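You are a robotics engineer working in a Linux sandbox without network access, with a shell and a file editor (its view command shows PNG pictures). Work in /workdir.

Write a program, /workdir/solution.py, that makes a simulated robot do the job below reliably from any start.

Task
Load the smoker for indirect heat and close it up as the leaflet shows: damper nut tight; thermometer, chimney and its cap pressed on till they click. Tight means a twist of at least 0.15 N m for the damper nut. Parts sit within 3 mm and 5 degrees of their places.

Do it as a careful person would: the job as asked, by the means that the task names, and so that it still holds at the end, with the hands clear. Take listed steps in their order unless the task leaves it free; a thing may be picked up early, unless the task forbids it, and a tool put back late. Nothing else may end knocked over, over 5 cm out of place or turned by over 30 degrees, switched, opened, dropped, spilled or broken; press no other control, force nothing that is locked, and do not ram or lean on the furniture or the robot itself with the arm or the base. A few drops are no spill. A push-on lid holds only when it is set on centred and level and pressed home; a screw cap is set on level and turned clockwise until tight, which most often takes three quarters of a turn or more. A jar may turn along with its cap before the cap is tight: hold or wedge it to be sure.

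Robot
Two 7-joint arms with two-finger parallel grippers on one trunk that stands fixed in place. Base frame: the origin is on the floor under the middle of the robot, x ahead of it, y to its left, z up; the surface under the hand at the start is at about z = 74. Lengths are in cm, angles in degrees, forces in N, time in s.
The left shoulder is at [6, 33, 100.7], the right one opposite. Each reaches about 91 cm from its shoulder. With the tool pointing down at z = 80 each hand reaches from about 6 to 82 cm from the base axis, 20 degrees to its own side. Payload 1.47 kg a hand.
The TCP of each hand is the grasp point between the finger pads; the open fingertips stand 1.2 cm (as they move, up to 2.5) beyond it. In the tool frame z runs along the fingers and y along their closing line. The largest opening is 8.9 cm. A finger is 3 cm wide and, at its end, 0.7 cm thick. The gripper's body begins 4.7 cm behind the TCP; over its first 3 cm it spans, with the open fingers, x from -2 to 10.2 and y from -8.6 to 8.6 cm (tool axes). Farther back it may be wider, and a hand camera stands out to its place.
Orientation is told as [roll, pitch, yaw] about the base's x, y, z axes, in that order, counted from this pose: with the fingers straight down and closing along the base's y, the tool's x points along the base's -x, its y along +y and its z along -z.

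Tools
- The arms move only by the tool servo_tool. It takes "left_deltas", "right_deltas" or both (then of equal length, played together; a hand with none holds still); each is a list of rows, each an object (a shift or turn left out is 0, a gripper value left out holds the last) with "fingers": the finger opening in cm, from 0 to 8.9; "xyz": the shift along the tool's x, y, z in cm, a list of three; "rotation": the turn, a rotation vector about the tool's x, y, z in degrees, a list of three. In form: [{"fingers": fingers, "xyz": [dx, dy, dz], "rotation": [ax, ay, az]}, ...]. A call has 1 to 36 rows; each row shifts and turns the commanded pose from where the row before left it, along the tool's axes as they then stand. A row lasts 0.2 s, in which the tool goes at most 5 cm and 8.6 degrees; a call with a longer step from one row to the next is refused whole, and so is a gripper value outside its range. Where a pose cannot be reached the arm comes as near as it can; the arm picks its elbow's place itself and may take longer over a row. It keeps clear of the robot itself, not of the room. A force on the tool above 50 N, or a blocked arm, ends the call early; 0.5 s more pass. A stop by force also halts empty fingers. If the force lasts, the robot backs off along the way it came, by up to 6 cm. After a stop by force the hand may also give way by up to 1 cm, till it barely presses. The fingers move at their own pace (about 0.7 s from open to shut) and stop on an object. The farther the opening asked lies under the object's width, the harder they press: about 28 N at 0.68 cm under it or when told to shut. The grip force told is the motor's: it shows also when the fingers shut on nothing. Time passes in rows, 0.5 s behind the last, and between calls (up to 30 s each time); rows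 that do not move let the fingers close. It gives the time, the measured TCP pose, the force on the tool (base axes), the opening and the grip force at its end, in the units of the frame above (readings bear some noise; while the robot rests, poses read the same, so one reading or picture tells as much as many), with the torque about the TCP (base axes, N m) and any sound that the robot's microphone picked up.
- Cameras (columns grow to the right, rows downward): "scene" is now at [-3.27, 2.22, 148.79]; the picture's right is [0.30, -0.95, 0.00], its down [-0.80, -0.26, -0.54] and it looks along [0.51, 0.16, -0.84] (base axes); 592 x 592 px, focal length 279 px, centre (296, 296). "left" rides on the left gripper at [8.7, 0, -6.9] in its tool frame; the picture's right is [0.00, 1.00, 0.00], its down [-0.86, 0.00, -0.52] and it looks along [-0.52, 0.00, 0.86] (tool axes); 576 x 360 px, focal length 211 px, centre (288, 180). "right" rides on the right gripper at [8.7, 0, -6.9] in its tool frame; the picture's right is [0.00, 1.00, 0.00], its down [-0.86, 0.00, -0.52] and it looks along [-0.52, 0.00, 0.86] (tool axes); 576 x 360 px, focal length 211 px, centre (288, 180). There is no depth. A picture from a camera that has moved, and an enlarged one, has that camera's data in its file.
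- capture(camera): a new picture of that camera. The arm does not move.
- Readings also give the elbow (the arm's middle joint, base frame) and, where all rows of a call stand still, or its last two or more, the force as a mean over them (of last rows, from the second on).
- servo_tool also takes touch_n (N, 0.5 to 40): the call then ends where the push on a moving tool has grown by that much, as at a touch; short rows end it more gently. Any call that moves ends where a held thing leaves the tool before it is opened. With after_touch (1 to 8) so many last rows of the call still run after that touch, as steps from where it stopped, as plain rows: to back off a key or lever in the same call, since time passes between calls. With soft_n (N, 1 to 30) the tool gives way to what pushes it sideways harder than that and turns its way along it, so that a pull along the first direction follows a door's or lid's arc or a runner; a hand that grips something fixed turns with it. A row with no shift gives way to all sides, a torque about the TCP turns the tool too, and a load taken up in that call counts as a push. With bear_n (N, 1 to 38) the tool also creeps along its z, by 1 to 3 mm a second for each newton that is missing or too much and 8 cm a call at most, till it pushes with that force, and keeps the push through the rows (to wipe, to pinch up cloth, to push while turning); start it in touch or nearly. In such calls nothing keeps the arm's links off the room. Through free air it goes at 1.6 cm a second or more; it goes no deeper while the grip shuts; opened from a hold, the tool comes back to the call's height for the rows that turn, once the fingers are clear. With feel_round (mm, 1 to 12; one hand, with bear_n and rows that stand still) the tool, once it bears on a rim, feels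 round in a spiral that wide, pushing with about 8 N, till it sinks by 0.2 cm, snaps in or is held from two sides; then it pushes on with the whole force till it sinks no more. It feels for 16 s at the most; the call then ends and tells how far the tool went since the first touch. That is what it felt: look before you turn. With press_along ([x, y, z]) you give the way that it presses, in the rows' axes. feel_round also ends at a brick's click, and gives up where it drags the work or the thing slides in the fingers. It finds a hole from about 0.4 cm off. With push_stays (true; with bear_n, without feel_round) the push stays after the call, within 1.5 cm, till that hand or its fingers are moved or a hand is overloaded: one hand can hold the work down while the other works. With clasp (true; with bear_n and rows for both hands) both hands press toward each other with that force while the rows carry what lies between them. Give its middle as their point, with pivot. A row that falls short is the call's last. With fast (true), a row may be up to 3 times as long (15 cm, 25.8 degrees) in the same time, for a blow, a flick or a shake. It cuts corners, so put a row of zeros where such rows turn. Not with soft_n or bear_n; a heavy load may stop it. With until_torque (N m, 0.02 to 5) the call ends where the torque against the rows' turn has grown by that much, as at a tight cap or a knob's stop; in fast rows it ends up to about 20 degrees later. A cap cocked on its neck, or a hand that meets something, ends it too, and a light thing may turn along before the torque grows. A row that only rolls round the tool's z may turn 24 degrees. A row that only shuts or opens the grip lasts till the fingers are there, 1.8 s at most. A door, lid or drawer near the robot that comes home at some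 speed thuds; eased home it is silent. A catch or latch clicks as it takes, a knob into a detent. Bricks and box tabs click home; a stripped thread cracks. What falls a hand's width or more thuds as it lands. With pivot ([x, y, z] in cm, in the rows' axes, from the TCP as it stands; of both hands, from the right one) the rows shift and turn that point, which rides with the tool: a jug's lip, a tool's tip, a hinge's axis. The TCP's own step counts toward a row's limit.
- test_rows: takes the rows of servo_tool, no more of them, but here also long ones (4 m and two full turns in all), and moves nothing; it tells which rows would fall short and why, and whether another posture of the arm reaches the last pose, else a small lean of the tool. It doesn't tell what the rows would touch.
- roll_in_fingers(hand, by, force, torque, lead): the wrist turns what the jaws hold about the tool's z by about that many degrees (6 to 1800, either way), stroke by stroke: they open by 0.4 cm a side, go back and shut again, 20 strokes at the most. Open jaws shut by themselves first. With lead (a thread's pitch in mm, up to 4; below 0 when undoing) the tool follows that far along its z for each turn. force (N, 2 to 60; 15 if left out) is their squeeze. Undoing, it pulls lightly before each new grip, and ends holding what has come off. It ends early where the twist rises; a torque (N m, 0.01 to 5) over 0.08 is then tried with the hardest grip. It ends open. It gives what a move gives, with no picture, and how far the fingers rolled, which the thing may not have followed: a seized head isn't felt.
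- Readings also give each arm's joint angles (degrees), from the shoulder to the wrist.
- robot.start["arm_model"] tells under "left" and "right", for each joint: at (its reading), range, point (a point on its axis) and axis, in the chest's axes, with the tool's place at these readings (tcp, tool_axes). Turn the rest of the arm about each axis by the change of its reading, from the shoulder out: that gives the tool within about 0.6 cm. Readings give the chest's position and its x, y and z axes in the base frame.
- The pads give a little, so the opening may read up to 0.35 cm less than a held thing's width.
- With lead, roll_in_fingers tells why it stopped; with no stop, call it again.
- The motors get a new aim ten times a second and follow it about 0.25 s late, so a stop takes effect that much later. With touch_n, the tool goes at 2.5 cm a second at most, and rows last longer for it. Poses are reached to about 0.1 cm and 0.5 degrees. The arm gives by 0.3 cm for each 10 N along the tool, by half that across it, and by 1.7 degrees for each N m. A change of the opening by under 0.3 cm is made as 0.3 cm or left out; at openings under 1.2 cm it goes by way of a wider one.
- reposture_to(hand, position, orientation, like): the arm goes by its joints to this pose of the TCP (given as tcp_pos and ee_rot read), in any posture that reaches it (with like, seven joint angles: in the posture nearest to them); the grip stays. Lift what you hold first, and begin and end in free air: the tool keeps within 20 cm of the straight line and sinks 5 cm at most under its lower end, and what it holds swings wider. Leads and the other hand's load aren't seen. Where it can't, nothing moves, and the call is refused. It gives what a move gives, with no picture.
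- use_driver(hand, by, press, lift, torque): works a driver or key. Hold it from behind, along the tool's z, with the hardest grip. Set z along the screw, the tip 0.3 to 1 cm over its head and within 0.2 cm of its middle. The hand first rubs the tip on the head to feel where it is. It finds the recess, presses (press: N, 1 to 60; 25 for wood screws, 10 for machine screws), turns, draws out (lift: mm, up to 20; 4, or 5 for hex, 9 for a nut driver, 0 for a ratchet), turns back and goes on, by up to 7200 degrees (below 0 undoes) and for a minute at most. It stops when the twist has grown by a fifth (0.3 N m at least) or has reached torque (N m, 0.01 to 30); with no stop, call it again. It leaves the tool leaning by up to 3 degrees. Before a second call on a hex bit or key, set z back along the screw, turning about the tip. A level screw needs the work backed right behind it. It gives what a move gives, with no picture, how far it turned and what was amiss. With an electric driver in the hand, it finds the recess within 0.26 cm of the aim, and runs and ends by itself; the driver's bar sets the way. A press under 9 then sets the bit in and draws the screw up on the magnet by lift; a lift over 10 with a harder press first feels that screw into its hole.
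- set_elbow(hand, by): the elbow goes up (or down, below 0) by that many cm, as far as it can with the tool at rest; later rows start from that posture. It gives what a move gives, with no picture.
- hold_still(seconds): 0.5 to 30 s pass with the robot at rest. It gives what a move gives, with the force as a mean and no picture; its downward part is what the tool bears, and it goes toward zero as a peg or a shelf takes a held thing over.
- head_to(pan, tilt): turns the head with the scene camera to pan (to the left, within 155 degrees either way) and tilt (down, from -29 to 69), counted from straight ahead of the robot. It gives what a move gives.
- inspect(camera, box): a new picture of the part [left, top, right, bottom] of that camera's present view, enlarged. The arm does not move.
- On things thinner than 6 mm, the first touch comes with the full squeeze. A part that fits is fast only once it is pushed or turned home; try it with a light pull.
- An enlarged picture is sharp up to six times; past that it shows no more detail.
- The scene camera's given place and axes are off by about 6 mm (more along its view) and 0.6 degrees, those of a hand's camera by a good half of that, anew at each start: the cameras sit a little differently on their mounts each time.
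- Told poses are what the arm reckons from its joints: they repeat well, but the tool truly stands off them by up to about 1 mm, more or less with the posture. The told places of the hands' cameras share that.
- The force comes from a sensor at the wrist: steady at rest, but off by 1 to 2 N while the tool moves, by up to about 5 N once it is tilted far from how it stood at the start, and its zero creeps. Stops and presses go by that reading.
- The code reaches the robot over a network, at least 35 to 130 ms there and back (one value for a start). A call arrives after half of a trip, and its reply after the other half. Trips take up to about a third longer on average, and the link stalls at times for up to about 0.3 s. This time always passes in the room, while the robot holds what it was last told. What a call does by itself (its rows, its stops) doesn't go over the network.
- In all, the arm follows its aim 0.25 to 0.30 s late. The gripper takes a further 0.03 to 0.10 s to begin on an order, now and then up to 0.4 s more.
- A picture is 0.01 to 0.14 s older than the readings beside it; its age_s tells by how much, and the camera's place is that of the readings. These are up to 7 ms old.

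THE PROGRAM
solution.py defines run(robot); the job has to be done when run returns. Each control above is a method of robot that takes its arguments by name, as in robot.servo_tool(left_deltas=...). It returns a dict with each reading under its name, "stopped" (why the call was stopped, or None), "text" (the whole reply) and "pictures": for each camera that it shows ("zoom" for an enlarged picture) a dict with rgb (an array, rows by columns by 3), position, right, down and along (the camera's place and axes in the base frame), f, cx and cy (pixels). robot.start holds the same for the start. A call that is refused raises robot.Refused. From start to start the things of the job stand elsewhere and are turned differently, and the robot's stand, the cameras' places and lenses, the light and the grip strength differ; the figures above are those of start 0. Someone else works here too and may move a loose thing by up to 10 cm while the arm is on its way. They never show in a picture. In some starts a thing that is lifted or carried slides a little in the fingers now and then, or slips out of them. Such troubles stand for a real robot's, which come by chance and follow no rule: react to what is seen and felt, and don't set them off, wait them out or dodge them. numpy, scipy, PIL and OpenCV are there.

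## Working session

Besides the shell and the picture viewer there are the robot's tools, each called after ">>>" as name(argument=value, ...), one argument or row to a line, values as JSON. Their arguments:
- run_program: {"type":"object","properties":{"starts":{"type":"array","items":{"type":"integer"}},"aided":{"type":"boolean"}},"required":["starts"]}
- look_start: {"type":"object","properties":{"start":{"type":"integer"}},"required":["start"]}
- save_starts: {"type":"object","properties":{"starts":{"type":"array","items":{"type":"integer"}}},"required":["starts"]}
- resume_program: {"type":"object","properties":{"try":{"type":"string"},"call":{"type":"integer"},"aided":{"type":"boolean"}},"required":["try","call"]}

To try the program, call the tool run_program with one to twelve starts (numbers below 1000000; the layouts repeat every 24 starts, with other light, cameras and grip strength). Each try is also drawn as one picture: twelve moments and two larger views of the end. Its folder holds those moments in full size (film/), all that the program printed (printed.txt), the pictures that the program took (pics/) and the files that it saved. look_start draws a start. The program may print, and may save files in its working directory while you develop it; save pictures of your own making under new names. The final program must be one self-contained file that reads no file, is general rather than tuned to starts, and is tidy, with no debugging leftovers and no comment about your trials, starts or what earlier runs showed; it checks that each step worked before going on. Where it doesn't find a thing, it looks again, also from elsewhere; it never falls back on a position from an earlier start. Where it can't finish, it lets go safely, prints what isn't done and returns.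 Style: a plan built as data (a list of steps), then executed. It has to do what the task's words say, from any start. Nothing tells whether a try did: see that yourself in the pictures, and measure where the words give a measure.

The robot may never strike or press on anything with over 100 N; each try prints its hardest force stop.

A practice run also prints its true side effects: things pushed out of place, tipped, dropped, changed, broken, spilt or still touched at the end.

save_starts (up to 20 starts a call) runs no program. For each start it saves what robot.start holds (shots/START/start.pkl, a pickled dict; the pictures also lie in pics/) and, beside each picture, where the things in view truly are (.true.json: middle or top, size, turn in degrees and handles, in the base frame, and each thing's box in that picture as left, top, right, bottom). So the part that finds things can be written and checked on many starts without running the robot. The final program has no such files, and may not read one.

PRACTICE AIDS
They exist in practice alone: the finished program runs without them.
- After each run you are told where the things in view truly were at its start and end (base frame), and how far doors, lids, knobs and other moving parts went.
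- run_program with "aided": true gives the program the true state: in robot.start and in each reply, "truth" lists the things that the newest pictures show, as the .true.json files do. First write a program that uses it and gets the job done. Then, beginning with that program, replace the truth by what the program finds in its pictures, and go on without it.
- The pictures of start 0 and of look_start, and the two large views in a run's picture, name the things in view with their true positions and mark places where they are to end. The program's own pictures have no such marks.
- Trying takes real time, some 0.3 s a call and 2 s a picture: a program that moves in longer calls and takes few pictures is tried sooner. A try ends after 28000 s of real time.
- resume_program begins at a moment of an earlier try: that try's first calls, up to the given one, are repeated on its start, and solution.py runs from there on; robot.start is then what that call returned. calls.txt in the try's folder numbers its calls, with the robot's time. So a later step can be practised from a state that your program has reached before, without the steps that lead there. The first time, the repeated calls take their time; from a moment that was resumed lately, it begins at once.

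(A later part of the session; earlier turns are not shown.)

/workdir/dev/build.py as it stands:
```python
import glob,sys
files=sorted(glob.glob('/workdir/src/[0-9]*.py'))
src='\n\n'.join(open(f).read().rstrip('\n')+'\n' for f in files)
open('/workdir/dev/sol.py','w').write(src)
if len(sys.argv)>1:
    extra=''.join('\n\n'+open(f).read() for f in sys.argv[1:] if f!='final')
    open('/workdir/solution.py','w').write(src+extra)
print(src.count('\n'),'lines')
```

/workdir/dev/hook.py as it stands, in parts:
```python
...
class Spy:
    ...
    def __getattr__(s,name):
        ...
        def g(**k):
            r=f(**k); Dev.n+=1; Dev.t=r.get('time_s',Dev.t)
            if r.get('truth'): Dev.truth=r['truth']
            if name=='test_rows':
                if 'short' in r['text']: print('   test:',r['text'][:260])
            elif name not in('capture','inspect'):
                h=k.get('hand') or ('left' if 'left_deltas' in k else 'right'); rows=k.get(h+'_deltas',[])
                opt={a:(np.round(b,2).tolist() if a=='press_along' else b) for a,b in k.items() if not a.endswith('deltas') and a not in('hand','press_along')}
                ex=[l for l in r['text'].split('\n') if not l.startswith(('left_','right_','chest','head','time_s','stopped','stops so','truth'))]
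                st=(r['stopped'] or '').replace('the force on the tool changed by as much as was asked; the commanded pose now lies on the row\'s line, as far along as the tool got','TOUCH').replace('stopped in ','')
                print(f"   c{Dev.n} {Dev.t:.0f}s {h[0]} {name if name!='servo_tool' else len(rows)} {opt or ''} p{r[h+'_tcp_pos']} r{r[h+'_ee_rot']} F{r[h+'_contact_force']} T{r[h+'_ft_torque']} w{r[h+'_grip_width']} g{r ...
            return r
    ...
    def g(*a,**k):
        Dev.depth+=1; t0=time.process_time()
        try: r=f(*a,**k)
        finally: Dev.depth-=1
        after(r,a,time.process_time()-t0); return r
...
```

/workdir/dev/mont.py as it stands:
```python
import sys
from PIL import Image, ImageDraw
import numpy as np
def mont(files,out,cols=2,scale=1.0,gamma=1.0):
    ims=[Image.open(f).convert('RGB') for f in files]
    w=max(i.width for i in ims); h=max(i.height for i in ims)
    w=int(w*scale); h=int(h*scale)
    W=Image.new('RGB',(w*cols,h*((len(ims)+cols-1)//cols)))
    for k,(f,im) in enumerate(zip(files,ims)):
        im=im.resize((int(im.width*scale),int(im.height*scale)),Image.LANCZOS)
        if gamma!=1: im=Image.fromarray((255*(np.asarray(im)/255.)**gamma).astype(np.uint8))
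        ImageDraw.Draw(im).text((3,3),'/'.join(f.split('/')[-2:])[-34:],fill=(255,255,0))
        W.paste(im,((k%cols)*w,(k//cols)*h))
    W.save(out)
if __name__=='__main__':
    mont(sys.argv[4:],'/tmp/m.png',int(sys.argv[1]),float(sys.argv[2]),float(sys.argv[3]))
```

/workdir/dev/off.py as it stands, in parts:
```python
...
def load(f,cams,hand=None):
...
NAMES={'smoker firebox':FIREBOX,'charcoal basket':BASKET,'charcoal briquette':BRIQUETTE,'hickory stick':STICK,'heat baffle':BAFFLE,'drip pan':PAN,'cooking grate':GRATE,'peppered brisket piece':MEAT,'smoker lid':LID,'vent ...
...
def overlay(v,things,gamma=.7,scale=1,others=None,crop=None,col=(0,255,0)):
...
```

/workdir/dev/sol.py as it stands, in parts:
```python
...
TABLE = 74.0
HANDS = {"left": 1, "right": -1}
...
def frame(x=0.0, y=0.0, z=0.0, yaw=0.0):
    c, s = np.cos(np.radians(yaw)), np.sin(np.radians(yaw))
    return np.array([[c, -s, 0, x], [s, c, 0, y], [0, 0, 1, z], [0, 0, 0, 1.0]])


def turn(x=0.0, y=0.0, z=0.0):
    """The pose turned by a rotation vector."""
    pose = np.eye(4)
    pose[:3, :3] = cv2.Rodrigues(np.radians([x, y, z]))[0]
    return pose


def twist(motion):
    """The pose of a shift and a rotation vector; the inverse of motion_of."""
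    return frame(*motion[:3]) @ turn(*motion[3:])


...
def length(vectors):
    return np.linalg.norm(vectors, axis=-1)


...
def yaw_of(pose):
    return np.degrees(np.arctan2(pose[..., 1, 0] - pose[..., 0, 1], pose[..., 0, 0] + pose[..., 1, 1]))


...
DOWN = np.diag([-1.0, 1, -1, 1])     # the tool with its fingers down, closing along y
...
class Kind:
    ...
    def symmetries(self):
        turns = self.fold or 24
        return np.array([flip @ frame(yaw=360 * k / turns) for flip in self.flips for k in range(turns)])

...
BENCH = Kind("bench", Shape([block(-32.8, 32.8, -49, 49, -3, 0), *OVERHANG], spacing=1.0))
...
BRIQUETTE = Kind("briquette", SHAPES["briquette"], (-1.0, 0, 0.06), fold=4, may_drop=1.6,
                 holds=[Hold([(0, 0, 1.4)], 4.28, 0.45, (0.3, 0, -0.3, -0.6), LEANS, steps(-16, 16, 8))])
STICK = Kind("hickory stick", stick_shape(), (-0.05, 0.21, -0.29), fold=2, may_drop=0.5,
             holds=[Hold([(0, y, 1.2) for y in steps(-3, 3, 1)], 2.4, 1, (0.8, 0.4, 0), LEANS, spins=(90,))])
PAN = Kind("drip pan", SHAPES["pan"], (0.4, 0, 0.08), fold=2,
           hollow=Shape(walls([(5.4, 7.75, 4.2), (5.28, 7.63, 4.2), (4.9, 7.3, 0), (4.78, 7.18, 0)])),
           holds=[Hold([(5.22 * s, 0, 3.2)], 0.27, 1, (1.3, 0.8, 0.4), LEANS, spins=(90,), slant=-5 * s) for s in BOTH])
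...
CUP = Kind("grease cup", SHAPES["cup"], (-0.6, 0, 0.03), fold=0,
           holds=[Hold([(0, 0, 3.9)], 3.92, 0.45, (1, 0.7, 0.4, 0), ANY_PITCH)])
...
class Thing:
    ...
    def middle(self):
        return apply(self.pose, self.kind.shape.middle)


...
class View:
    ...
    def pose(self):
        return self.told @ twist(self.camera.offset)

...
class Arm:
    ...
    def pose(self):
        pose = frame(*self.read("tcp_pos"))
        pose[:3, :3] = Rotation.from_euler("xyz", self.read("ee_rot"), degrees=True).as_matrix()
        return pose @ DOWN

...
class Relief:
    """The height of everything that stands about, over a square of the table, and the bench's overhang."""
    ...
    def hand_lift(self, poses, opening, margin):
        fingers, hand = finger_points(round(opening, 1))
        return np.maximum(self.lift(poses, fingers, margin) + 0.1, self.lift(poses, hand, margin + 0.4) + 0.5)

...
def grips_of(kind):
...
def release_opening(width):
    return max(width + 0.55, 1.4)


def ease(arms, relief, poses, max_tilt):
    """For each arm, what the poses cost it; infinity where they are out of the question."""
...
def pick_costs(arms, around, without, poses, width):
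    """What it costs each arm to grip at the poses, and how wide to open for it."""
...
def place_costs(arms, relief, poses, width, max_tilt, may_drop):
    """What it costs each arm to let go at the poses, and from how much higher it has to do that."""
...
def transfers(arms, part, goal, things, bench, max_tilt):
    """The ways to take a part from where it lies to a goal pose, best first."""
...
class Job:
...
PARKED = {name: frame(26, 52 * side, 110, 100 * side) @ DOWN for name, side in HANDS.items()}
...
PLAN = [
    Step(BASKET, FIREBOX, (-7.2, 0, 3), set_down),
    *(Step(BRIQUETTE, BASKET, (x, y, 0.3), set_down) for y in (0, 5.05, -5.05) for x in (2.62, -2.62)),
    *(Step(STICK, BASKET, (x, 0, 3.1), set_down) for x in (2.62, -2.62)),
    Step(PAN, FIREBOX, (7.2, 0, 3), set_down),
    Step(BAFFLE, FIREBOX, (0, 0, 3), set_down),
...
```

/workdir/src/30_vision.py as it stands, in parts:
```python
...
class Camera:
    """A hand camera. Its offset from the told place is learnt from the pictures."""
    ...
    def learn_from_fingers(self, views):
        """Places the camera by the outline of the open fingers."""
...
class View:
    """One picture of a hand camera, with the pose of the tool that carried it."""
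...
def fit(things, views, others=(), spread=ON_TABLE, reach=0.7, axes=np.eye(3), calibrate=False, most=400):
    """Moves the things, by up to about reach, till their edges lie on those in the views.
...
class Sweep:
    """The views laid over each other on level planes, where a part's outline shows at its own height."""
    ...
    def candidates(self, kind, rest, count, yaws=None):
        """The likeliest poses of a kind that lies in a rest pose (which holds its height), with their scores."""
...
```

View /workdir/start0/pics/000_scene.png

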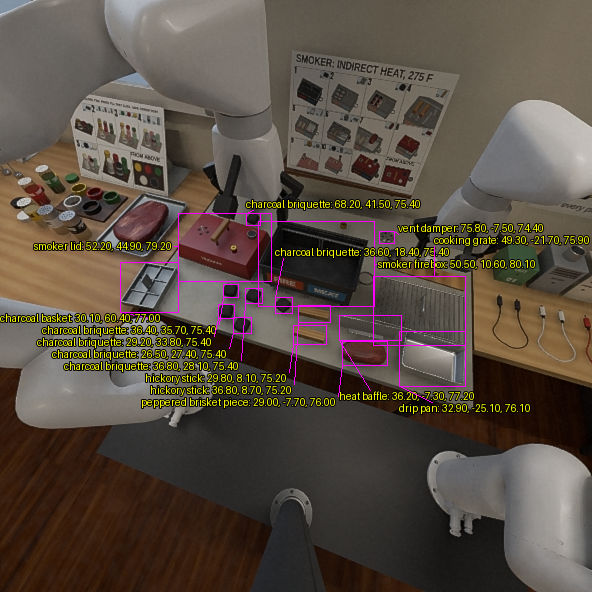

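```bash
cd /workdir; cat dev/off.py; cat dev/smalltruth.py | head -30; sed -n '524,600p' runs/016_start24/log.txt | sed 's/\["[a-z]* joints allow.*//' | grep -v ' l 2  p' | cut -c1-175 | head -42
```

```text
"""offline helpers"""
import sys,pickle,json,time,glob
sys.path.insert(0,'/workdir/dev')
from sol import *
from geo import sheet
import smalltruth
np.set_printoptions(precision=2,suppress=True,linewidth=160)
def tool_of(t,e):
    T=frame(*t); T[:3,:3]=Rotation.from_euler('xyz',e,degrees=True).as_matrix()@np.diag([-1.,1,-1]); return T
ST={}
def load(f,cams,hand=None):
    d=pickle.load(open(f,'rb'))
    for h,(t,e,w) in d['tcp'].items():
        if np.linalg.norm(np.array(t)-d['position'])<12:
            import os
            st=os.path.dirname(f)+'/start.pkl'
            if not os.path.exists(st): st='/workdir/shots/0/start.pkl'
            if st not in ST: ST[st]=pickle.load(open(st,'rb'))
            S=ST[st]; cams[h].shift=S['pictures'][h]['position']-(tool_of(S[h+'_tcp_pos'],S[h+'_ee_rot'])@CAMERA_MOUNT)[:3,3]
            v=View(d,cams[h],w); v.hand=h; v.opening=w; v.rgb=d['rgb']; v.name=f; return v
NAMES={'smoker firebox':FIREBOX,'charcoal basket':BASKET,'charcoal briquette':BRIQUETTE,'hickory stick':STICK,'heat baffle':BAFFLE,'drip pan':PAN,'cooking grate':GRATE,'peppered brisket piece':MEAT,'smoker lid':LID,'vent damper':DAMPER,'grease cup':CUP,'damper nut':NUT,'lid thermometer':THERMOMETER,'chimney pipe':PIPE,'chimney cap':CAP,'fittings board':BOARD}
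def truth(s):
    out=[]
    for t in json.load(open(f'/workdir/runs/007_start{s}/truth.json')):
        k=NAMES.get(t['name'])
        if k and k not in(CUP,NUT,THERMOMETER,PIPE,CAP): out.append((k,np.array(t['centre']),t['yaw']))
    for k,t in zip((CUP,NUT,THERMOMETER,PIPE,CAP),smalltruth.S[s]): out.append((k,np.array(t[:3]),t[3]))
    return out
def overlay(v,things,gamma=.7,scale=1,others=None,crop=None,col=(0,255,0)):
    rgb=np.clip((v.image/16)**2,0,255)
    im=cv2.resize((255*(rgb/255.)**gamma).astype(np.uint8),None,fx=scale,fy=scale,interpolation=cv2.INTER_CUBIC); allp=[]
    for t in things:
        e=visible_edges(t,[v],things if others is None else others,2000).get(v)
        if e is None: continue
        uv=(v.project(apply(t.pose,e[0]))[0]+.5)*scale-.5; allp.append(uv)
        for u in uv: cv2.circle(im,tuple(np.round(u*16).astype(int)),8,col,-1,cv2.LINE_AA,4)
    c,_=cv2.findContours(cv2.resize(v.blind,None,fx=scale,fy=scale,interpolation=cv2.INTER_NEAREST),cv2.RETR_LIST,cv2.CHAIN_APPROX_SIMPLE); cv2.drawContours(im,c,-1,(0,160,255),1)
    if crop and allp:
        uv=np.vstack(allp); a=np.maximum(uv.min(0)-crop,0).astype(int); b=(uv.max(0)+crop).astype(int); im=im[a[1]:b[1],a[0]:b[0]]
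    return im
# cup, nut, thermometer, pipe, cap : x,y,z,yaw
S={0:[(64.7,14.3,76.2,72),(75.8,8.6,74.8,-53),(67.3,-22.8,75.5,-116),(75.7,44.2,75.9,53),(65.3,-10.8,76.6,73)],
1:[(80.6,14.4,76.2,-132),(69.8,19.1,74.8,46),(75.4,-14.5,75.5,48),(47.8,36.0,75.9,125),(80.6,-25.4,75.8,-66)],
2:[(72.3,38.8,76.2,120),(75.1,19.9,74.8,22),(73.7,-13.7,75.5,123),(88.0,48.2,75.9,-116),(81.2,-27.2,75.8,130)],
3:[(77.9,39.5,76.2,168),(71.8,-28.9,74.8,-135),(68.9,-21.2,75.2,87),(66.5,2.8,75.9,-78),(80.0,-26.6,75.8,42)],
4:[(70.7,47.9,76.2,4),(57.7,-40.2,75.0,144),(66.5,-38.2,75.5,34),(60.3,40.4,75.9,70),(78.6,-20.5,75.8,34)],
5:[(68.6,38.7,76.2,-6),(70.8,-33.8,74.8,-73),(67.1,-6.1,75.5,-142),(65.0,20.7,75.9,-153),(74.1,-19.3,75.8,131)],
6:[(62.5,28.7,76.2,149),(71.8,-9.5,74.8,134),(58.1,-8.8,76.3,155),(59.3,8.6,75.9,-18),(74.6,-21.6,75.8,33)],
7:[(67.6,30.4,76.2,-171),(61.2,-25.0,75.2,-83),(66.5,-9.6,76.3,16),(75.5,37.1,75.9,-34),(73.5,-7.5,75.8,0)],
8:[(66.6,39.1,76.2,157),(80.2,-7.0,74.8,1),(66.0,-15.5,76.3,34),(69.1,55.3,75.9,24),(79.3,-22.4,75.8,-145)],
9:[(84.0,38.0,76.2,26),(72.2,9.8,74.8,-34),(72.6,-8.7,75.2,-102),(72.9,51.5,75.9,74),(79.7,-29.4,75.8,154)],
10:[(79.0,37.8,76.2,18),(69.5,-2.2,74.8,-160),(74.1,-31.4,75.5,36),(72.6,26.7,75.9,-102),(73.5,-11.8,75.8,-75)],
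11:[(74.3,16.6,76.2,75),(75.0,2.6,74.8,111),(75.8,-32.5,75.5,-2),(85.1,31.8,75.9,-37),(70.5,-39.4,76.2,99)]}
== step 10 heat baffle call 509 t 619.0 real 475
  choose 0.2s heat baffle [36.21 -7.21 77.2 ] yaw 4 tilt 0 sup 0.71 left cost 0.29 open 2.1 drop 0.00 tilts 0/0 tip[0.  0.  4.2]
   c513 627s l 12  p[36.22,-7.34,87.73] r[-0.1,0.1,93.5] F[0.7,0.2,-0.9] T[-0.02,0.1,0.01] w2.08 g0.0 J[47,12,6,117,-2,50,-32] e128  
  fit v81 heat baffle sup 0.82 at[36.21 -7.13 77.2 ] yaw 3.4 tilt 0.0 d[-0.    0.08 -0.  ] r[ 0.  -0.  -0.3] | truth d[ 0.01  0.17 -0.  ] yaw 4.0 tilt 0
   c517 632s l 12 {'touch_n': 4} p[36.29,-7.21,83.18] r[0.2,-0.1,93.4] F[0.7,0.2,-0.6] T[-0.03,0.11,0.02] w2.08 g0.0 J[47,17,6,119,-3,44,-32] e127  
  fit v82 heat baffle sup 0.77 at[36.19 -7.12 77.2 ] yaw 3.4 tilt 0.0 d[-0.02  0.02 -0.  ] r[ 0. -0.  0.] | truth d[-0.01  0.18 -0.  ] yaw 4.0 tilt 0
   c521 637s l 7 {'touch_n': 4} p[36.2,-7.09,80.61] r[-0.2,0.1,93.4] F[0.5,0.2,-0.3] T[-0.03,0.06,0.02] w2.08 g0.1 J[47,19,6,121,-3,40,-31] e127  
   c525 641s l 3  p[36.16,-7.15,81.69] r[-0.2,0.1,92.9] F[0.8,0.3,-2.7] T[-0.04,0.13,0.01] w0.28 g24.8 J[47,18,7,121,-3,41,-32] e127  
   c526 642s l 3  p[36.2,-7.12,84.68] r[-0.2,0.1,93.0] F[0.6,0.1,-2.7] T[-0.01,0.09,0.01] w0.28 g25.1 J[46,15,7,119,-3,46,-32] e128  
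  fit v83 heat baffle sup 0.83 at[36.27 -7.5  80.83] yaw 3.0 tilt 1.1 d[ 0.   -0.34 -0.31] r[-0.9 -0.6 -0.4] | truth d[-0.03 -0.1  -0.37] yaw 3.0 tilt 0
   c529 647s l 17  p[50.1,13.16,94.17] r[0.6,-0.8,180.0] F[0.7,0.1,-2.6] T[-0.02,0.11,0.02] w0.28 g25.4 J[31,4,-7,116,2,60,23] e129  
  fit v84 heat baffle sup 0.88 at[50.48 13.11 90.42] yaw 90.0 tilt 1.1 d[0.07 0.01 0.09] r[-0.3  1.2  0. ] | truth d[ 0.18  0.01 -0.28] yaw 90.0 tilt 1
  fit v84 firebox sup 0.76 at[50.48 10.67 81.4 ] yaw -90.0 tilt 0.0 d[-0.01 -0.03 -0.  ] r[-0.   0.  -0.1] | truth d[-0.02  0.07  0.05] yaw -90.0 tilt 0
   c533 652s l 17 {'touch_n': 4} p[49.97,13.01,90.46] r[0.1,0.3,180.0] F[0.6,0.5,-2.6] T[-0.08,0.1,0.01] w0.28 g25.6 J[31,6,-6,120,1,53,24] e129 row 9 (left hand): TOUCH 
   c534 653s l 20 {'touch_n': 3} p[49.98,13.01,90.47] r[0.1,0.3,180.0] F[0.2,0.2,-2.5] T[-0.04,0.04,0.02] w0.28 g25.2 J[31,6,-6,120,1,53,24] e129 row 2 (left hand): TOUCH 
   c535 654s l 36 {'touch_n': 2.5} p[50.02,13.0,90.44] r[0.1,0.2,180.0] F[0.6,0.4,-2.8] T[-0.06,0.11,0.02] w0.28 g25.6 J[31,6,-6,120,1,53,24] e129 row 4 (left hand): TOUCH 
   c536 665s l 5 {'bear_n': 5,'feel_round': 4} p[50.1,13.01,89.45] r[0.2,-1.9,-177.9] F[2.6,0.3,-2.8] T[-0.02,0.01,0.0] w0.28 g25.0 J[30,9,-6,119,2,54,24] e129 row 5 (left han
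   c537 666s l 17 {'touch_n': 3} p[50.1,13.01,89.44] r[0.2,-1.9,-177.9] F[1.1,0.3,-2.4] T[-0.02,0.07,0.0] w0.28 g25.5 J[30,9,-6,119,2,54,24] e129 row 2 (left hand): TOUCH 
   c538 668s l 36 {'touch_n': 2.5} p[50.11,13.01,89.43] r[0.2,-1.9,-177.9] F[1.1,0.5,-2.7] T[-0.07,0.1,0.01] w0.28 g25.2 J[30,9,-6,119,2,54,24] e129 row 3 (left hand): TOUCH 
   c539 674s l 5 {'bear_n': 5,'feel_round': 4} p[50.22,13.11,89.2] r[0.2,-2.6,-177.8] F[2.1,-0.1,-2.3] T[-0.01,0.02,0.01] w0.28 g25.3 J[30,9,-6,118,3,55,24] e129 row 5 (left h
   c540 675s l 16 {'touch_n': 3} p[50.22,13.11,89.2] r[0.3,-2.6,-177.8] F[1.9,0.2,-3.1] T[-0.06,0.08,0.01] w0.28 g25.0 J[29,9,-6,118,3,55,24] e129 row 2 (left hand): TOUCH 
   c541 676s l 36 {'touch_n': 2.5} p[50.22,13.11,89.21] r[0.3,-2.6,-177.8] F[1.2,0.1,-3.3] T[-0.05,0.03,0.01] w0.28 g25.6 J[29,9,-6,118,3,55,24] e129 row 3 (left hand): TOUCH 
   c542 689s l 5 {'bear_n': 5,'feel_round': 4} p[50.63,13.59,88.44] r[0.1,-6.6,-176.3] F[2.0,0.1,-2.9] T[-0.02,0.03,0.02] w0.28 g25.1 J[28,13,-6,114,5,59,23] e128 row 5 (left 
   c543 690s l 14 {'touch_n': 3} p[50.62,13.58,88.45] r[0.0,-6.5,-176.3] F[1.0,0.3,-2.5] T[-0.01,0.09,0.0] w0.28 g25.6 J[28,13,-6,114,5,59,23] e128 row 2 (left hand): TOUCH 
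   c544 691s l 36 {'touch_n': 2.5} p[50.61,13.57,88.48] r[-0.1,-6.2,-176.3] F[0.7,0.5,-2.4] T[-0.07,0.11,0.02] w0.28 g24.9 J[28,13,-6,114,4,59,23] e128 row 3 (left hand): TOUC
   c545 696s l 5 {'bear_n': 5,'feel_round': 4} p[50.86,13.57,87.84] r[0.0,-8.9,-176.5] F[2.6,0.0,-2.0] T[-0.06,0.09,0.01] w0.28 g24.9 J[27,15,-6,112,6,61,22] e128 row 5 (left 
heat baffle: the heat baffle does not go down
   c547 699s l 4  p[50.84,13.56,89.86] r[0.0,-8.8,-176.5] F[0.6,0.5,-0.7] T[-0.08,0.14,0.02] w1.4 g0.0 J[27,14,-6,110,6,64,22] e128  
   c548 701s l 4  p[50.85,13.59,95.89] r[0.0,-8.8,-176.5] F[0.4,0.4,-0.6] T[-0.06,0.07,0.02] w1.4 g0.0 J[27,10,-5,104,5,73,23] e129  
  choose 0.2s heat baffle [50.71 13.56 84.09] yaw 94 tilt 9 sup 0.88 left cost 0.07 open 2.1 drop 0.00 tilts 9/0 tip[0.  0.  4.2]
   c552 703s l 4  p[51.29,13.6,94.48] r[0.1,-9.4,-176.5] F[0.6,0.7,-0.7] T[-0.1,0.12,0.03] w2.08 g0.1 J[26,12,-5,104,5,72,22] e128  
  fit v85 heat baffle sup 0.82 at[50.11 13.53 84.09] yaw 93.5 tilt 9.2 d[-0.6  -0.04  0.  ] r[ 0.  0. -0.] | truth d[-0.29  0.03 -0.41] yaw 94.0 tilt 19
   c556 708s l 12 {'touch_n': 4} p[50.73,13.51,90.14] r[0.0,-8.9,-176.5] F[0.4,0.3,-0.6] T[-0.05,0.08,0.02] w2.08 g0.0 J[26,13,-5,110,5,65,22] e128  
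  fit v86 heat baffle sup 0.80 at[50.13 13.53 84.09] yaw 93.6 tilt 9.2 d[0.02 0.01 0.  ] r[-0.  0.  0.] | truth d[-0.27  0.03 -0.41] yaw 94.0 tilt 19
   c560 712s l 7 {'touch_n': 4} p[50.68,13.44,87.58] r[-0.2,-9.2,-176.2] F[0.6,0.5,-1.2] T[-0.06,0.11,0.02] w2.08 g0.1 J[26,16,-5,112,6,62,22] e127  
   c564 717s l 3  p[50.72,13.65,88.41] r[0.2,-8.8,-176.7] F[3.2,0.6,-3.3] T[-0.06,-0.02,0.01] w0.28 g24.7 J[26,14,-5,112,6,62,22] e128  
   c565 718s l 3  p[50.71,13.62,91.46] r[0.2,-9.1,-176.7] F[0.6,0.5,-2.5] T[-0.08,0.09,0.02] w0.28 g25.3 J[26,12,-5,109,6,67,22] e128  
  fit v87 heat baffle sup 0.85 at[50.19 13.55 88.01] yaw 93.4 tilt 12.7 d[0.09 0.02 0.01] r[-0.5  3.5  0. ] | truth d[-0.21 -0.05 -0.39] yaw 93.0 tilt 19
   c568 721s l 6  p[50.23,12.94,93.87] r[0.0,3.4,179.8] F[0.5,0.3,-3.1] T[-0.05,0.07,0.0] w0.28 g25.7 J[28,2,-3,120,-2,55,26] e130  
  fit v88 heat baffle sup 0.92 at[50.53 12.92 90.36] yaw 89.9 tilt 2.3 d[ 0.07  0.01 -0.  ] r[-0.   2.1 -0.1] | truth d[-0.07  0.02 -0.44] yaw 90.0 tilt 6
  fit v88 firebox sup 0.71 at[50.48 10.69 81.4 ] yaw -90.0 tilt 0.0 d[ 0.    0.02 -0.  ] r[-0. -0. -0.] | truth d[-0.02  0.09  0.05] yaw -90.0 tilt 0
   c572 726s l 17 {'touch_n': 4} p[50.05,13.04,89.52] r[-0.3,5.8,179.9] F[0.9,0.3,-3.0] T[-0.05,0.12,0.0] w0.28 g25.1 J[28,4,-3,126,-4,45,28] e130 row 11 (left hand): TOUCH 
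```

```bash
cd /workdir; cat > dev/fake.py <<'E'
"""offline planner harness: kinematic fake robot, no vision"""
import sys,pickle,time,json
sys.path.insert(0,'/workdir/dev')
import sol
from sol import *
from off import NAMES,truth,tool_of
np.set_printoptions(precision=2,suppress=True,linewidth=160)
S0=pickle.load(open('/workdir/runs/016_start24/start0.pkl','rb'))
class Fake:
    class Refused(Exception): pass
    def __init__(s): s.start=dict(S0); s.P={h:PARKED[h].copy() for h in HANDS}; s.w={h:8.9 for h in HANDS}; s.start.update(s.read()); s.rows=0
    def read(s):
        r={'stopped':None,'text':''}
        for h,P in s.P.items():
            r[h+'_tcp_pos']=P[:3,3].tolist(); r[h+'_ee_rot']=Rotation.from_matrix((P@DOWN)[:3,:3]).as_euler('xyz',degrees=True).tolist(); r[h+'_grip_width']=s.w[h]; r[h+'_gripper_force']=10
        return r
    def servo_tool(s,**k):
        for h in HANDS:
            for row in k.get(h+'_deltas',[]):
                s.rows+=1
                s.P[h]=s.P[h]@twist(np.r_[row.get('xyz',[0,0,0]),row.get('rotation',[0,0,0])]); s.w[h]=row.get('fingers',s.w[h])
        return s.read()
    def test_rows(s,**k): return {}
    def reposture_to(s,**k): return s.read()
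def restore(path):
    st=pickle.load(open(path,'rb')); K={k.name:k for k in list(NAMES.values())+[BENCH]}
    job=Job(Fake(),PLAN); job.things=[Thing(K[n],p,s) for n,p,s,b in st['things']]
    for t,x in zip(job.things,st['things']): t.base=None if x[3] is None else job.things[x[3]]
    job.bench=job.things[0]; job.placed={PLAN[i]:job.things[j] for i,j in st['placed'].items()}
    return job
E
cat > /tmp/p1.py <<'E'
from fake import *
for st,i,kind,near in ((3,3,BRIQUETTE,(36.6,28)),(7,7,STICK,(29.8,8)),(8,8,STICK,(36.8,8.7)),(9,9,PAN,(33,-25)),(11,11,CUP,(64,14))):
    job=restore(f'/workdir/runs/016_start24/state{st}.pkl'); step=PLAN[i]
    part=min((t for t in job.things if t.kind is kind),key=lambda t:length(t.middle[:2]-near)); base=next(t for t in job.things if t.kind is step.onto)
    goal=base.pose@frame(*step.place); print(kind.name,part.middle,goal[:3,3])
    tr=transfers(job.arms,part,goal,job.things,job.bench,step.max_tilt); print(' transfers',len(tr))
    others=[t for t in job.things if t is not part]
    around,without=(Relief(g,job.bench,part.middle,32,.1) for g in (job.things,others)); there=Relief(others,job.bench,goal[:3,3],32,.1)
    for hold in kind.holds:
        grips=[g for g in grips_of(kind) if g.hold is hold]; local=kind.symmetries[None]@np.array([g.pose for g in grips])[:,None]; flat=local.reshape(-1,4,4)
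        pick,op=pick_costs(job.arms,around,without,part.pose@flat,hold.width); place,drop=place_costs(job.arms,there,goal@flat,hold.width,step.max_tilt,kind.may_drop)
        print('  n',len(flat),'pick',np.isfinite(pick).sum(1),'place',np.isfinite(place).sum(1),'ease place',np.isfinite(ease(job.arms,there,goal@flat,35)).sum(1),'min lift',there.hand_lift(goal@flat,release_opening(hold.width),.1).min(), 'pick lift',around.hand_lift(part.pose@flat,max(1.3,hold.width+.7),.1).min())
E
cd dev; python build.py >/dev/null; cd /workdir; (cd dev; cp /tmp/p1.py p1.py; python p1.py)
```

```text
briquette [36.65 28.15 75.4 ] [45.56 22.87 77.3 ]
 transfers 0
  n 560 pick [82 60] place [4 8] ease place [428 288] min lift 0.8837890625 pick lift -1.728094482421875
hickory stick [29.8   8.06 75.2 ] [50.61 22.85 80.1 ]
 transfers 0
  n 294 pick [211 161] place [0 0] ease place [140 116] min lift 0.933160400390625 pick lift -1.1329254150390624
hickory stick [36.82  8.68 75.2 ] [50.6  17.61 80.1 ]
 transfers 0
  n 294 pick [0 0] place [2 4] ease place [139 180] min lift -1.5850448608398438 pick lift 6.604911804199219
drip pan [ 33.04 -25.28  76.1 ] [50.49  5.83 77.  ]
 transfers 0
  n 42 pick [0 0] place [11 11] ease place [42 30] min lift -2.2812789916992187 pick lift 0.3017822265625
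  n 42 pick [0 0] place [0 7] ease place [24 36] min lift -2.2812713623046874 pick lift 0.16107330322265626
grease cup [64.58 14.12 76.25] [50.52 -3.31 78.36]
 transfers 0
  n 2304 pick [0 0] place [28 30] ease place [378 396] min lift -1.6274093627929687 pick lift -1.2207321166992187
```

```bash
cd /workdir; ls runs; ls runs/016_start24/film; grep -n -i 'force above\|stopped\|STOP' runs/012_start0/log.txt | cut -c1-260 | head -8; python dev/mont.py 2 1.4 0.6 shots/0/pics/*scene.png shots/4/pics/*scene.png 2>&1 | tail -1; ls runs/008_start0 | head -60 | tr '\n' ' '
```

```text
002_start1
003_start0
004_start0
005_start0
006_start0
007_start0
007_start1
007_start10
007_start11
007_start2
007_start3
007_start4
007_start5
007_start6
007_start7
007_start8
007_start9
008_start0
009_start0
010_start0
011_start0
012_start0
013_start24
014_start24
015_start0
015_start1
015_start10
015_start11
015_start2
015_start3
015_start4
015_start5
015_start6
015_start7
015_start8
015_start9
016_start24
00_0s.png
01_68s.png
02_101s.png
03_149s.png
04_211s.png
05_292s.png
06_363s.png
07_503s.png
08_701s.png
09_878s.png
10_1028s.png
11_1192s.png
9:set p [30.13, 60.42, 80.37] [-0.2, 0.2, 5.5] F [0.0, 0.2, -1.4] None Tq [-0.03, -0.02, -0.01] w 0.27 g 25.7 stopped in row 12 (left hand): the force on the tool changed by as much as was asked; the commanded pose now lies on the row's line, as far along as t
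26:down p [75.5, -6.8, 92.65] [2.2, 13.0, -156.5] F [-0.2, -0.1, 0.5] None Tq [0.03, -0.02, 0.07] w 7.0 g 0.1 stopped in row 1 (right hand): the force on the tool changed by as much as was asked; the commanded pose now lies on the row's line, as far along as t
27:shut p [75.45, -6.74, 92.81] [2.0, 12.7, -156.3] F [-0.7, 0.6, 1.2] [-1.83, 0.16, 3.28] Tq [-0.06, -0.01, -0.01] w 4.49 g 0.0 None t 79.6 ['stops so far: 1, the hardest at 68 N']
28:lifted p [75.49, -6.91, 98.66] [1.7, 12.4, -156.4] F [-0.9, 0.3, 0.4] [-0.85, 0.2, 0.38] Tq [-0.01, -0.15, 0.05] w 4.49 g 0.1 None t 82.7 ['stops so far: 1, the hardest at 68 N']
33:damper set p [50.46, 20.64, 93.85] [0.2, 0.0, -105.4] F [0.0, -0.1, 0.0] None Tq [0.03, -0.01, 0.01] w 4.49 g 0.0 None t 97.5 ['stops so far: 1, the hardest at 68 N']
35:lifted p [50.43, 20.56, 95.2] [0.2, 0.0, -105.4] F [-0.1, -0.3, 0.0] [0.02, -0.17, -0.03] Tq [0.04, -0.01, 0.0] w 6.49 g 0.1 None t 100.9 ['stops so far: 1, the hardest at 68 N']
Lb0.pkl Lb0.png Lb0c0.pkl Lb0c0.png Lb0c0z.pkl Lb0c0z.png Lb0c1.pkl Lb0c1.png Lb0c1z.pkl Lb0c1z.png Lb0c2.pkl Lb0c2.png Lb0c2z.pkl Lb0c2z.png Lb0c3.pkl Lb0c3.png Lb0c3z.pkl Lb0c3z.png Lb0g0.pkl Lb0g0.png Lb0g0z.pkl Lb0g0z.png Lb0g1.pkl Lb0g1.png Lb0g1z.pkl Lb0g1z.png Lb0z.pkl Lb0z.png Lb1.pkl Lb1.png Lb1z.pkl Lb1z.png Lb2.pkl Lb2.png Lb2c0.pkl Lb2c0.png Lb2c0z.pkl Lb2c0z.png Lb2c1.pkl Lb2c1.png Lb2c1z.pkl Lb2c1z.png Lb2c2.pkl Lb2c2.png Lb2c2z.pkl Lb2c2z.png Lb2c3.pkl Lb2c3.png Lb2c3z.pkl Lb2c3z.png Lb2g0.pkl Lb2g0.png Lb2g0z.pkl Lb2g0z.png Lb2g1.pkl Lb2g1.png Lb2g1z.pkl Lb2g1z.png Lb2z.pkl Lb2z.png 
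```

```bash
cd /workdir; python - <<'E'
import sys; sys.path.insert(0,'dev')
from off import *
cams={h:Camera() for h in HANDS}
ims=[]
import pickle
st=pickle.load(open('runs/016_start24/state0.pkl','rb'))
b=Thing(BENCH,st['things'][0][1])
for i in (1,5,11,13):
    d=pickle.load(open(f'runs/016_start24/v{i:03d}.pkl','rb')); p=d['picture']; p['rgb']=cv2.imdecode(p['rgb'],1)
    c=Camera(d['shift']); c.offset=st['cams'][0 if d['hand']=='left' else 1][1]
    v=View(p,c,d['opening']); ims.append(overlay(v,[b],scale=1.3,gamma=.6))
im=np.vstack([np.hstack(ims[:2]),np.hstack(ims[2:])]); cv2.imwrite('/tmp/m.png',im[...,::-1])
E
```

```text
(no output)
```

View /tmp/m.png

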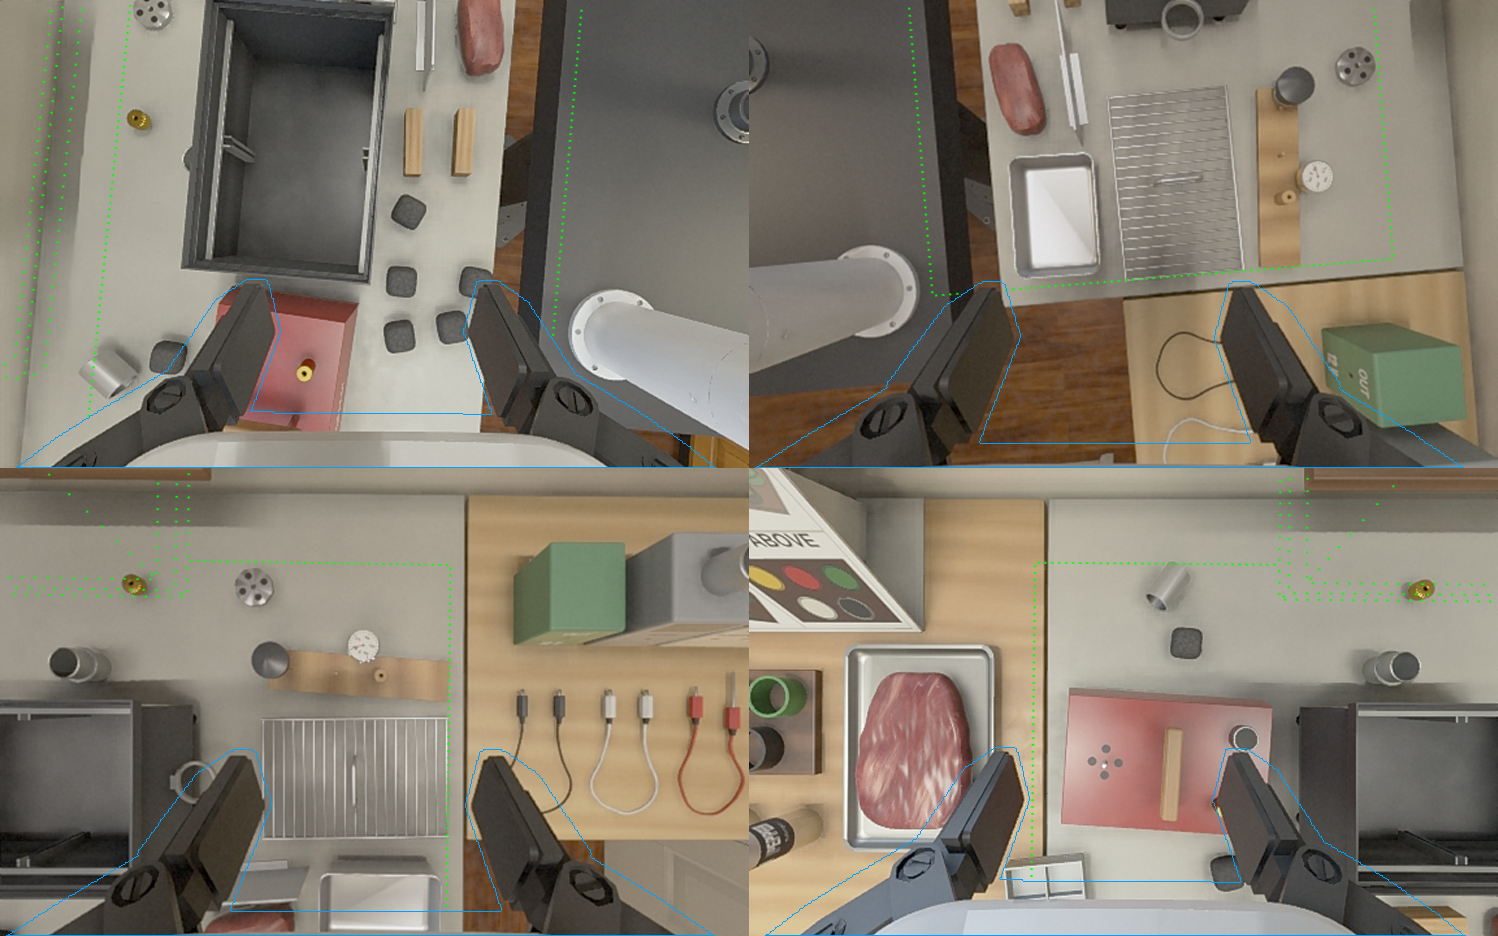

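```bash
cd /workdir; cat >> dev/off.py <<'E'
def loadv(run,i,st=None):
    d=pickle.load(open(f'{run}/v{i:03d}.pkl','rb')); p=d['picture']; p['rgb']=cv2.imdecode(p['rgb'],1)
    c=Camera(d['shift']); c.offset=d['offset'] if st is None else st['cams'][0 if d['hand']=='left' else 1][1]
    v=View(p,c,d['opening']); v.id=i; v.d=d; return v
KINDS={k.name:k for k in list(NAMES.values())+[BENCH]}
def things_of(v): return [Thing(KINDS[n],p) for n,p in v.d['things']]
E
cat > /tmp/b1.py <<'E'
import sys; sys.path.insert(0,'/workdir/dev')
from off import *
def find(views):
    t0=time.time()
    out=[]
    for sc,p in Sweep(views,(15,-60),(100,80)).candidates(BENCH,frame(z=TABLE),4,[0]):
        b=Thing(BENCH,p); fit([b],views); out.append(f'{sc:.2f} {b.pose[:2,3]} {yaw_of(b.pose):.1f} s{b.support:.2f}')
    print(' | '.join(out),round(time.time()-t0,1))
st=pickle.load(open('/workdir/runs/016_start24/state0.pkl','rb'))
find([loadv('/workdir/runs/016_start24',i,st) for i in range(1,9)])
for s in range(12):
    cams={h:Camera() for h in HANDS}
    views=[load(f'/workdir/runs/015_start{s}/{n}{z}.pkl',cams) for n in('l0','l1','r0','r1') for z in ('','z')]
    for h in cams: cams[h].learn_from_fingers([v for v in views if v.hand==h])
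    find(views)
E
python /tmp/b1.py
```

```text
0.43 [56.4  12.01] 0.0 s0.67 | 0.39 [49.05 12.  ] 0.0 s0.61 | 0.29 [52.47 12.01] 0.1 s0.45 | 0.29 [49.05  5.46] 0.0 s0.44 0.6
0.35 [49.01 11.99] -0.1 s0.44 | 0.35 [56.34 11.98] -0.1 s0.44 | 0.30 [49.    5.65] -0.1 s0.35 | 0.28 [45.99 12.02] 0.4 s0.25 0.6
0.32 [49.11 16.96] -0.1 s0.40 | 0.31 [49.06  2.46] -0.2 s0.30 | 0.30 [61.33 16.97] -0.0 s0.56 | 0.28 [49.07  6.27] -0.2 s0.32 0.6
0.35 [49.02 17.07] 0.1 s0.49 | 0.32 [61.31 17.11] 0.1 s0.57 | 0.30 [49.04  4.06] 0.1 s0.47 | 0.28 [49.02 14.88] 0.1 s0.41 0.6
0.33 [48.51  2.32] -0.0 s0.53 | 0.32 [56.5   2.34] 0.0 s0.43 | 0.27 [56.5  9.5] 0.0 s0.25 | 0.26 [48.52 -0.71] -0.1 s0.31 0.5
0.33 [50.74  7.32] 0.0 s0.39 | 0.33 [48.33  7.88] 0.1 s0.39 | 0.29 [43.95  7.86] -0.1 s0.27 | 0.28 [53.19  7.27] -0.2 s0.23 0.5
0.39 [49.18 12.12] -0.2 s0.48 | 0.37 [56.49 12.12] -0.1 s0.45 | 0.31 [46.08 12.16] 0.3 s0.31 | 0.30 [58.   12.17] 0.1 s0.31 0.5
0.38 [51.41 17.19] -0.0 s0.50 | 0.35 [49.05 17.17] -0.1 s0.51 | 0.30 [42.07 17.23] 0.2 s0.24 | 0.30 [44.5  17.24] 0.2 s0.29 0.6
0.36 [56.23 12.04] 0.0 s0.47 | 0.36 [48.86 12.05] 0.2 s0.48 | 0.27 [46.56 12.28] -0.0 s0.25 | 0.27 [56.23 18.86] -0.0 s0.41 0.6
0.36 [56.21 16.92] -0.0 s0.42 | 0.35 [48.9  17.04] -0.0 s0.45 | 0.29 [48.86  3.93] 0.0 s0.35 | 0.29 [49.01 -1.17] -0.2 s0.36 0.6
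0.37 [48.89 12.02] 0.0 s0.46 | 0.33 [61.27 12.01] -0.0 s0.50 | 0.28 [52.52 12.32] 0.5 s0.25 | 0.28 [48.89  4.87] 0.0 s0.38 0.6
0.39 [48.84 12.05] 0.1 s0.46 | 0.38 [56.14 12.06] 0.1 s0.47 | 0.30 [45.8  12.29] -0.1 s0.26 | 0.28 [48.86  5.05] 0.1 s0.37 0.6
0.35 [56.34  2.74] -0.0 s0.47 | 0.34 [49.03  2.74] 0.1 s0.49 | 0.29 [56.35  9.39] -0.0 s0.37 | 0.27 [49.04  9.4 ] 0.0 s0.38 0.6
```

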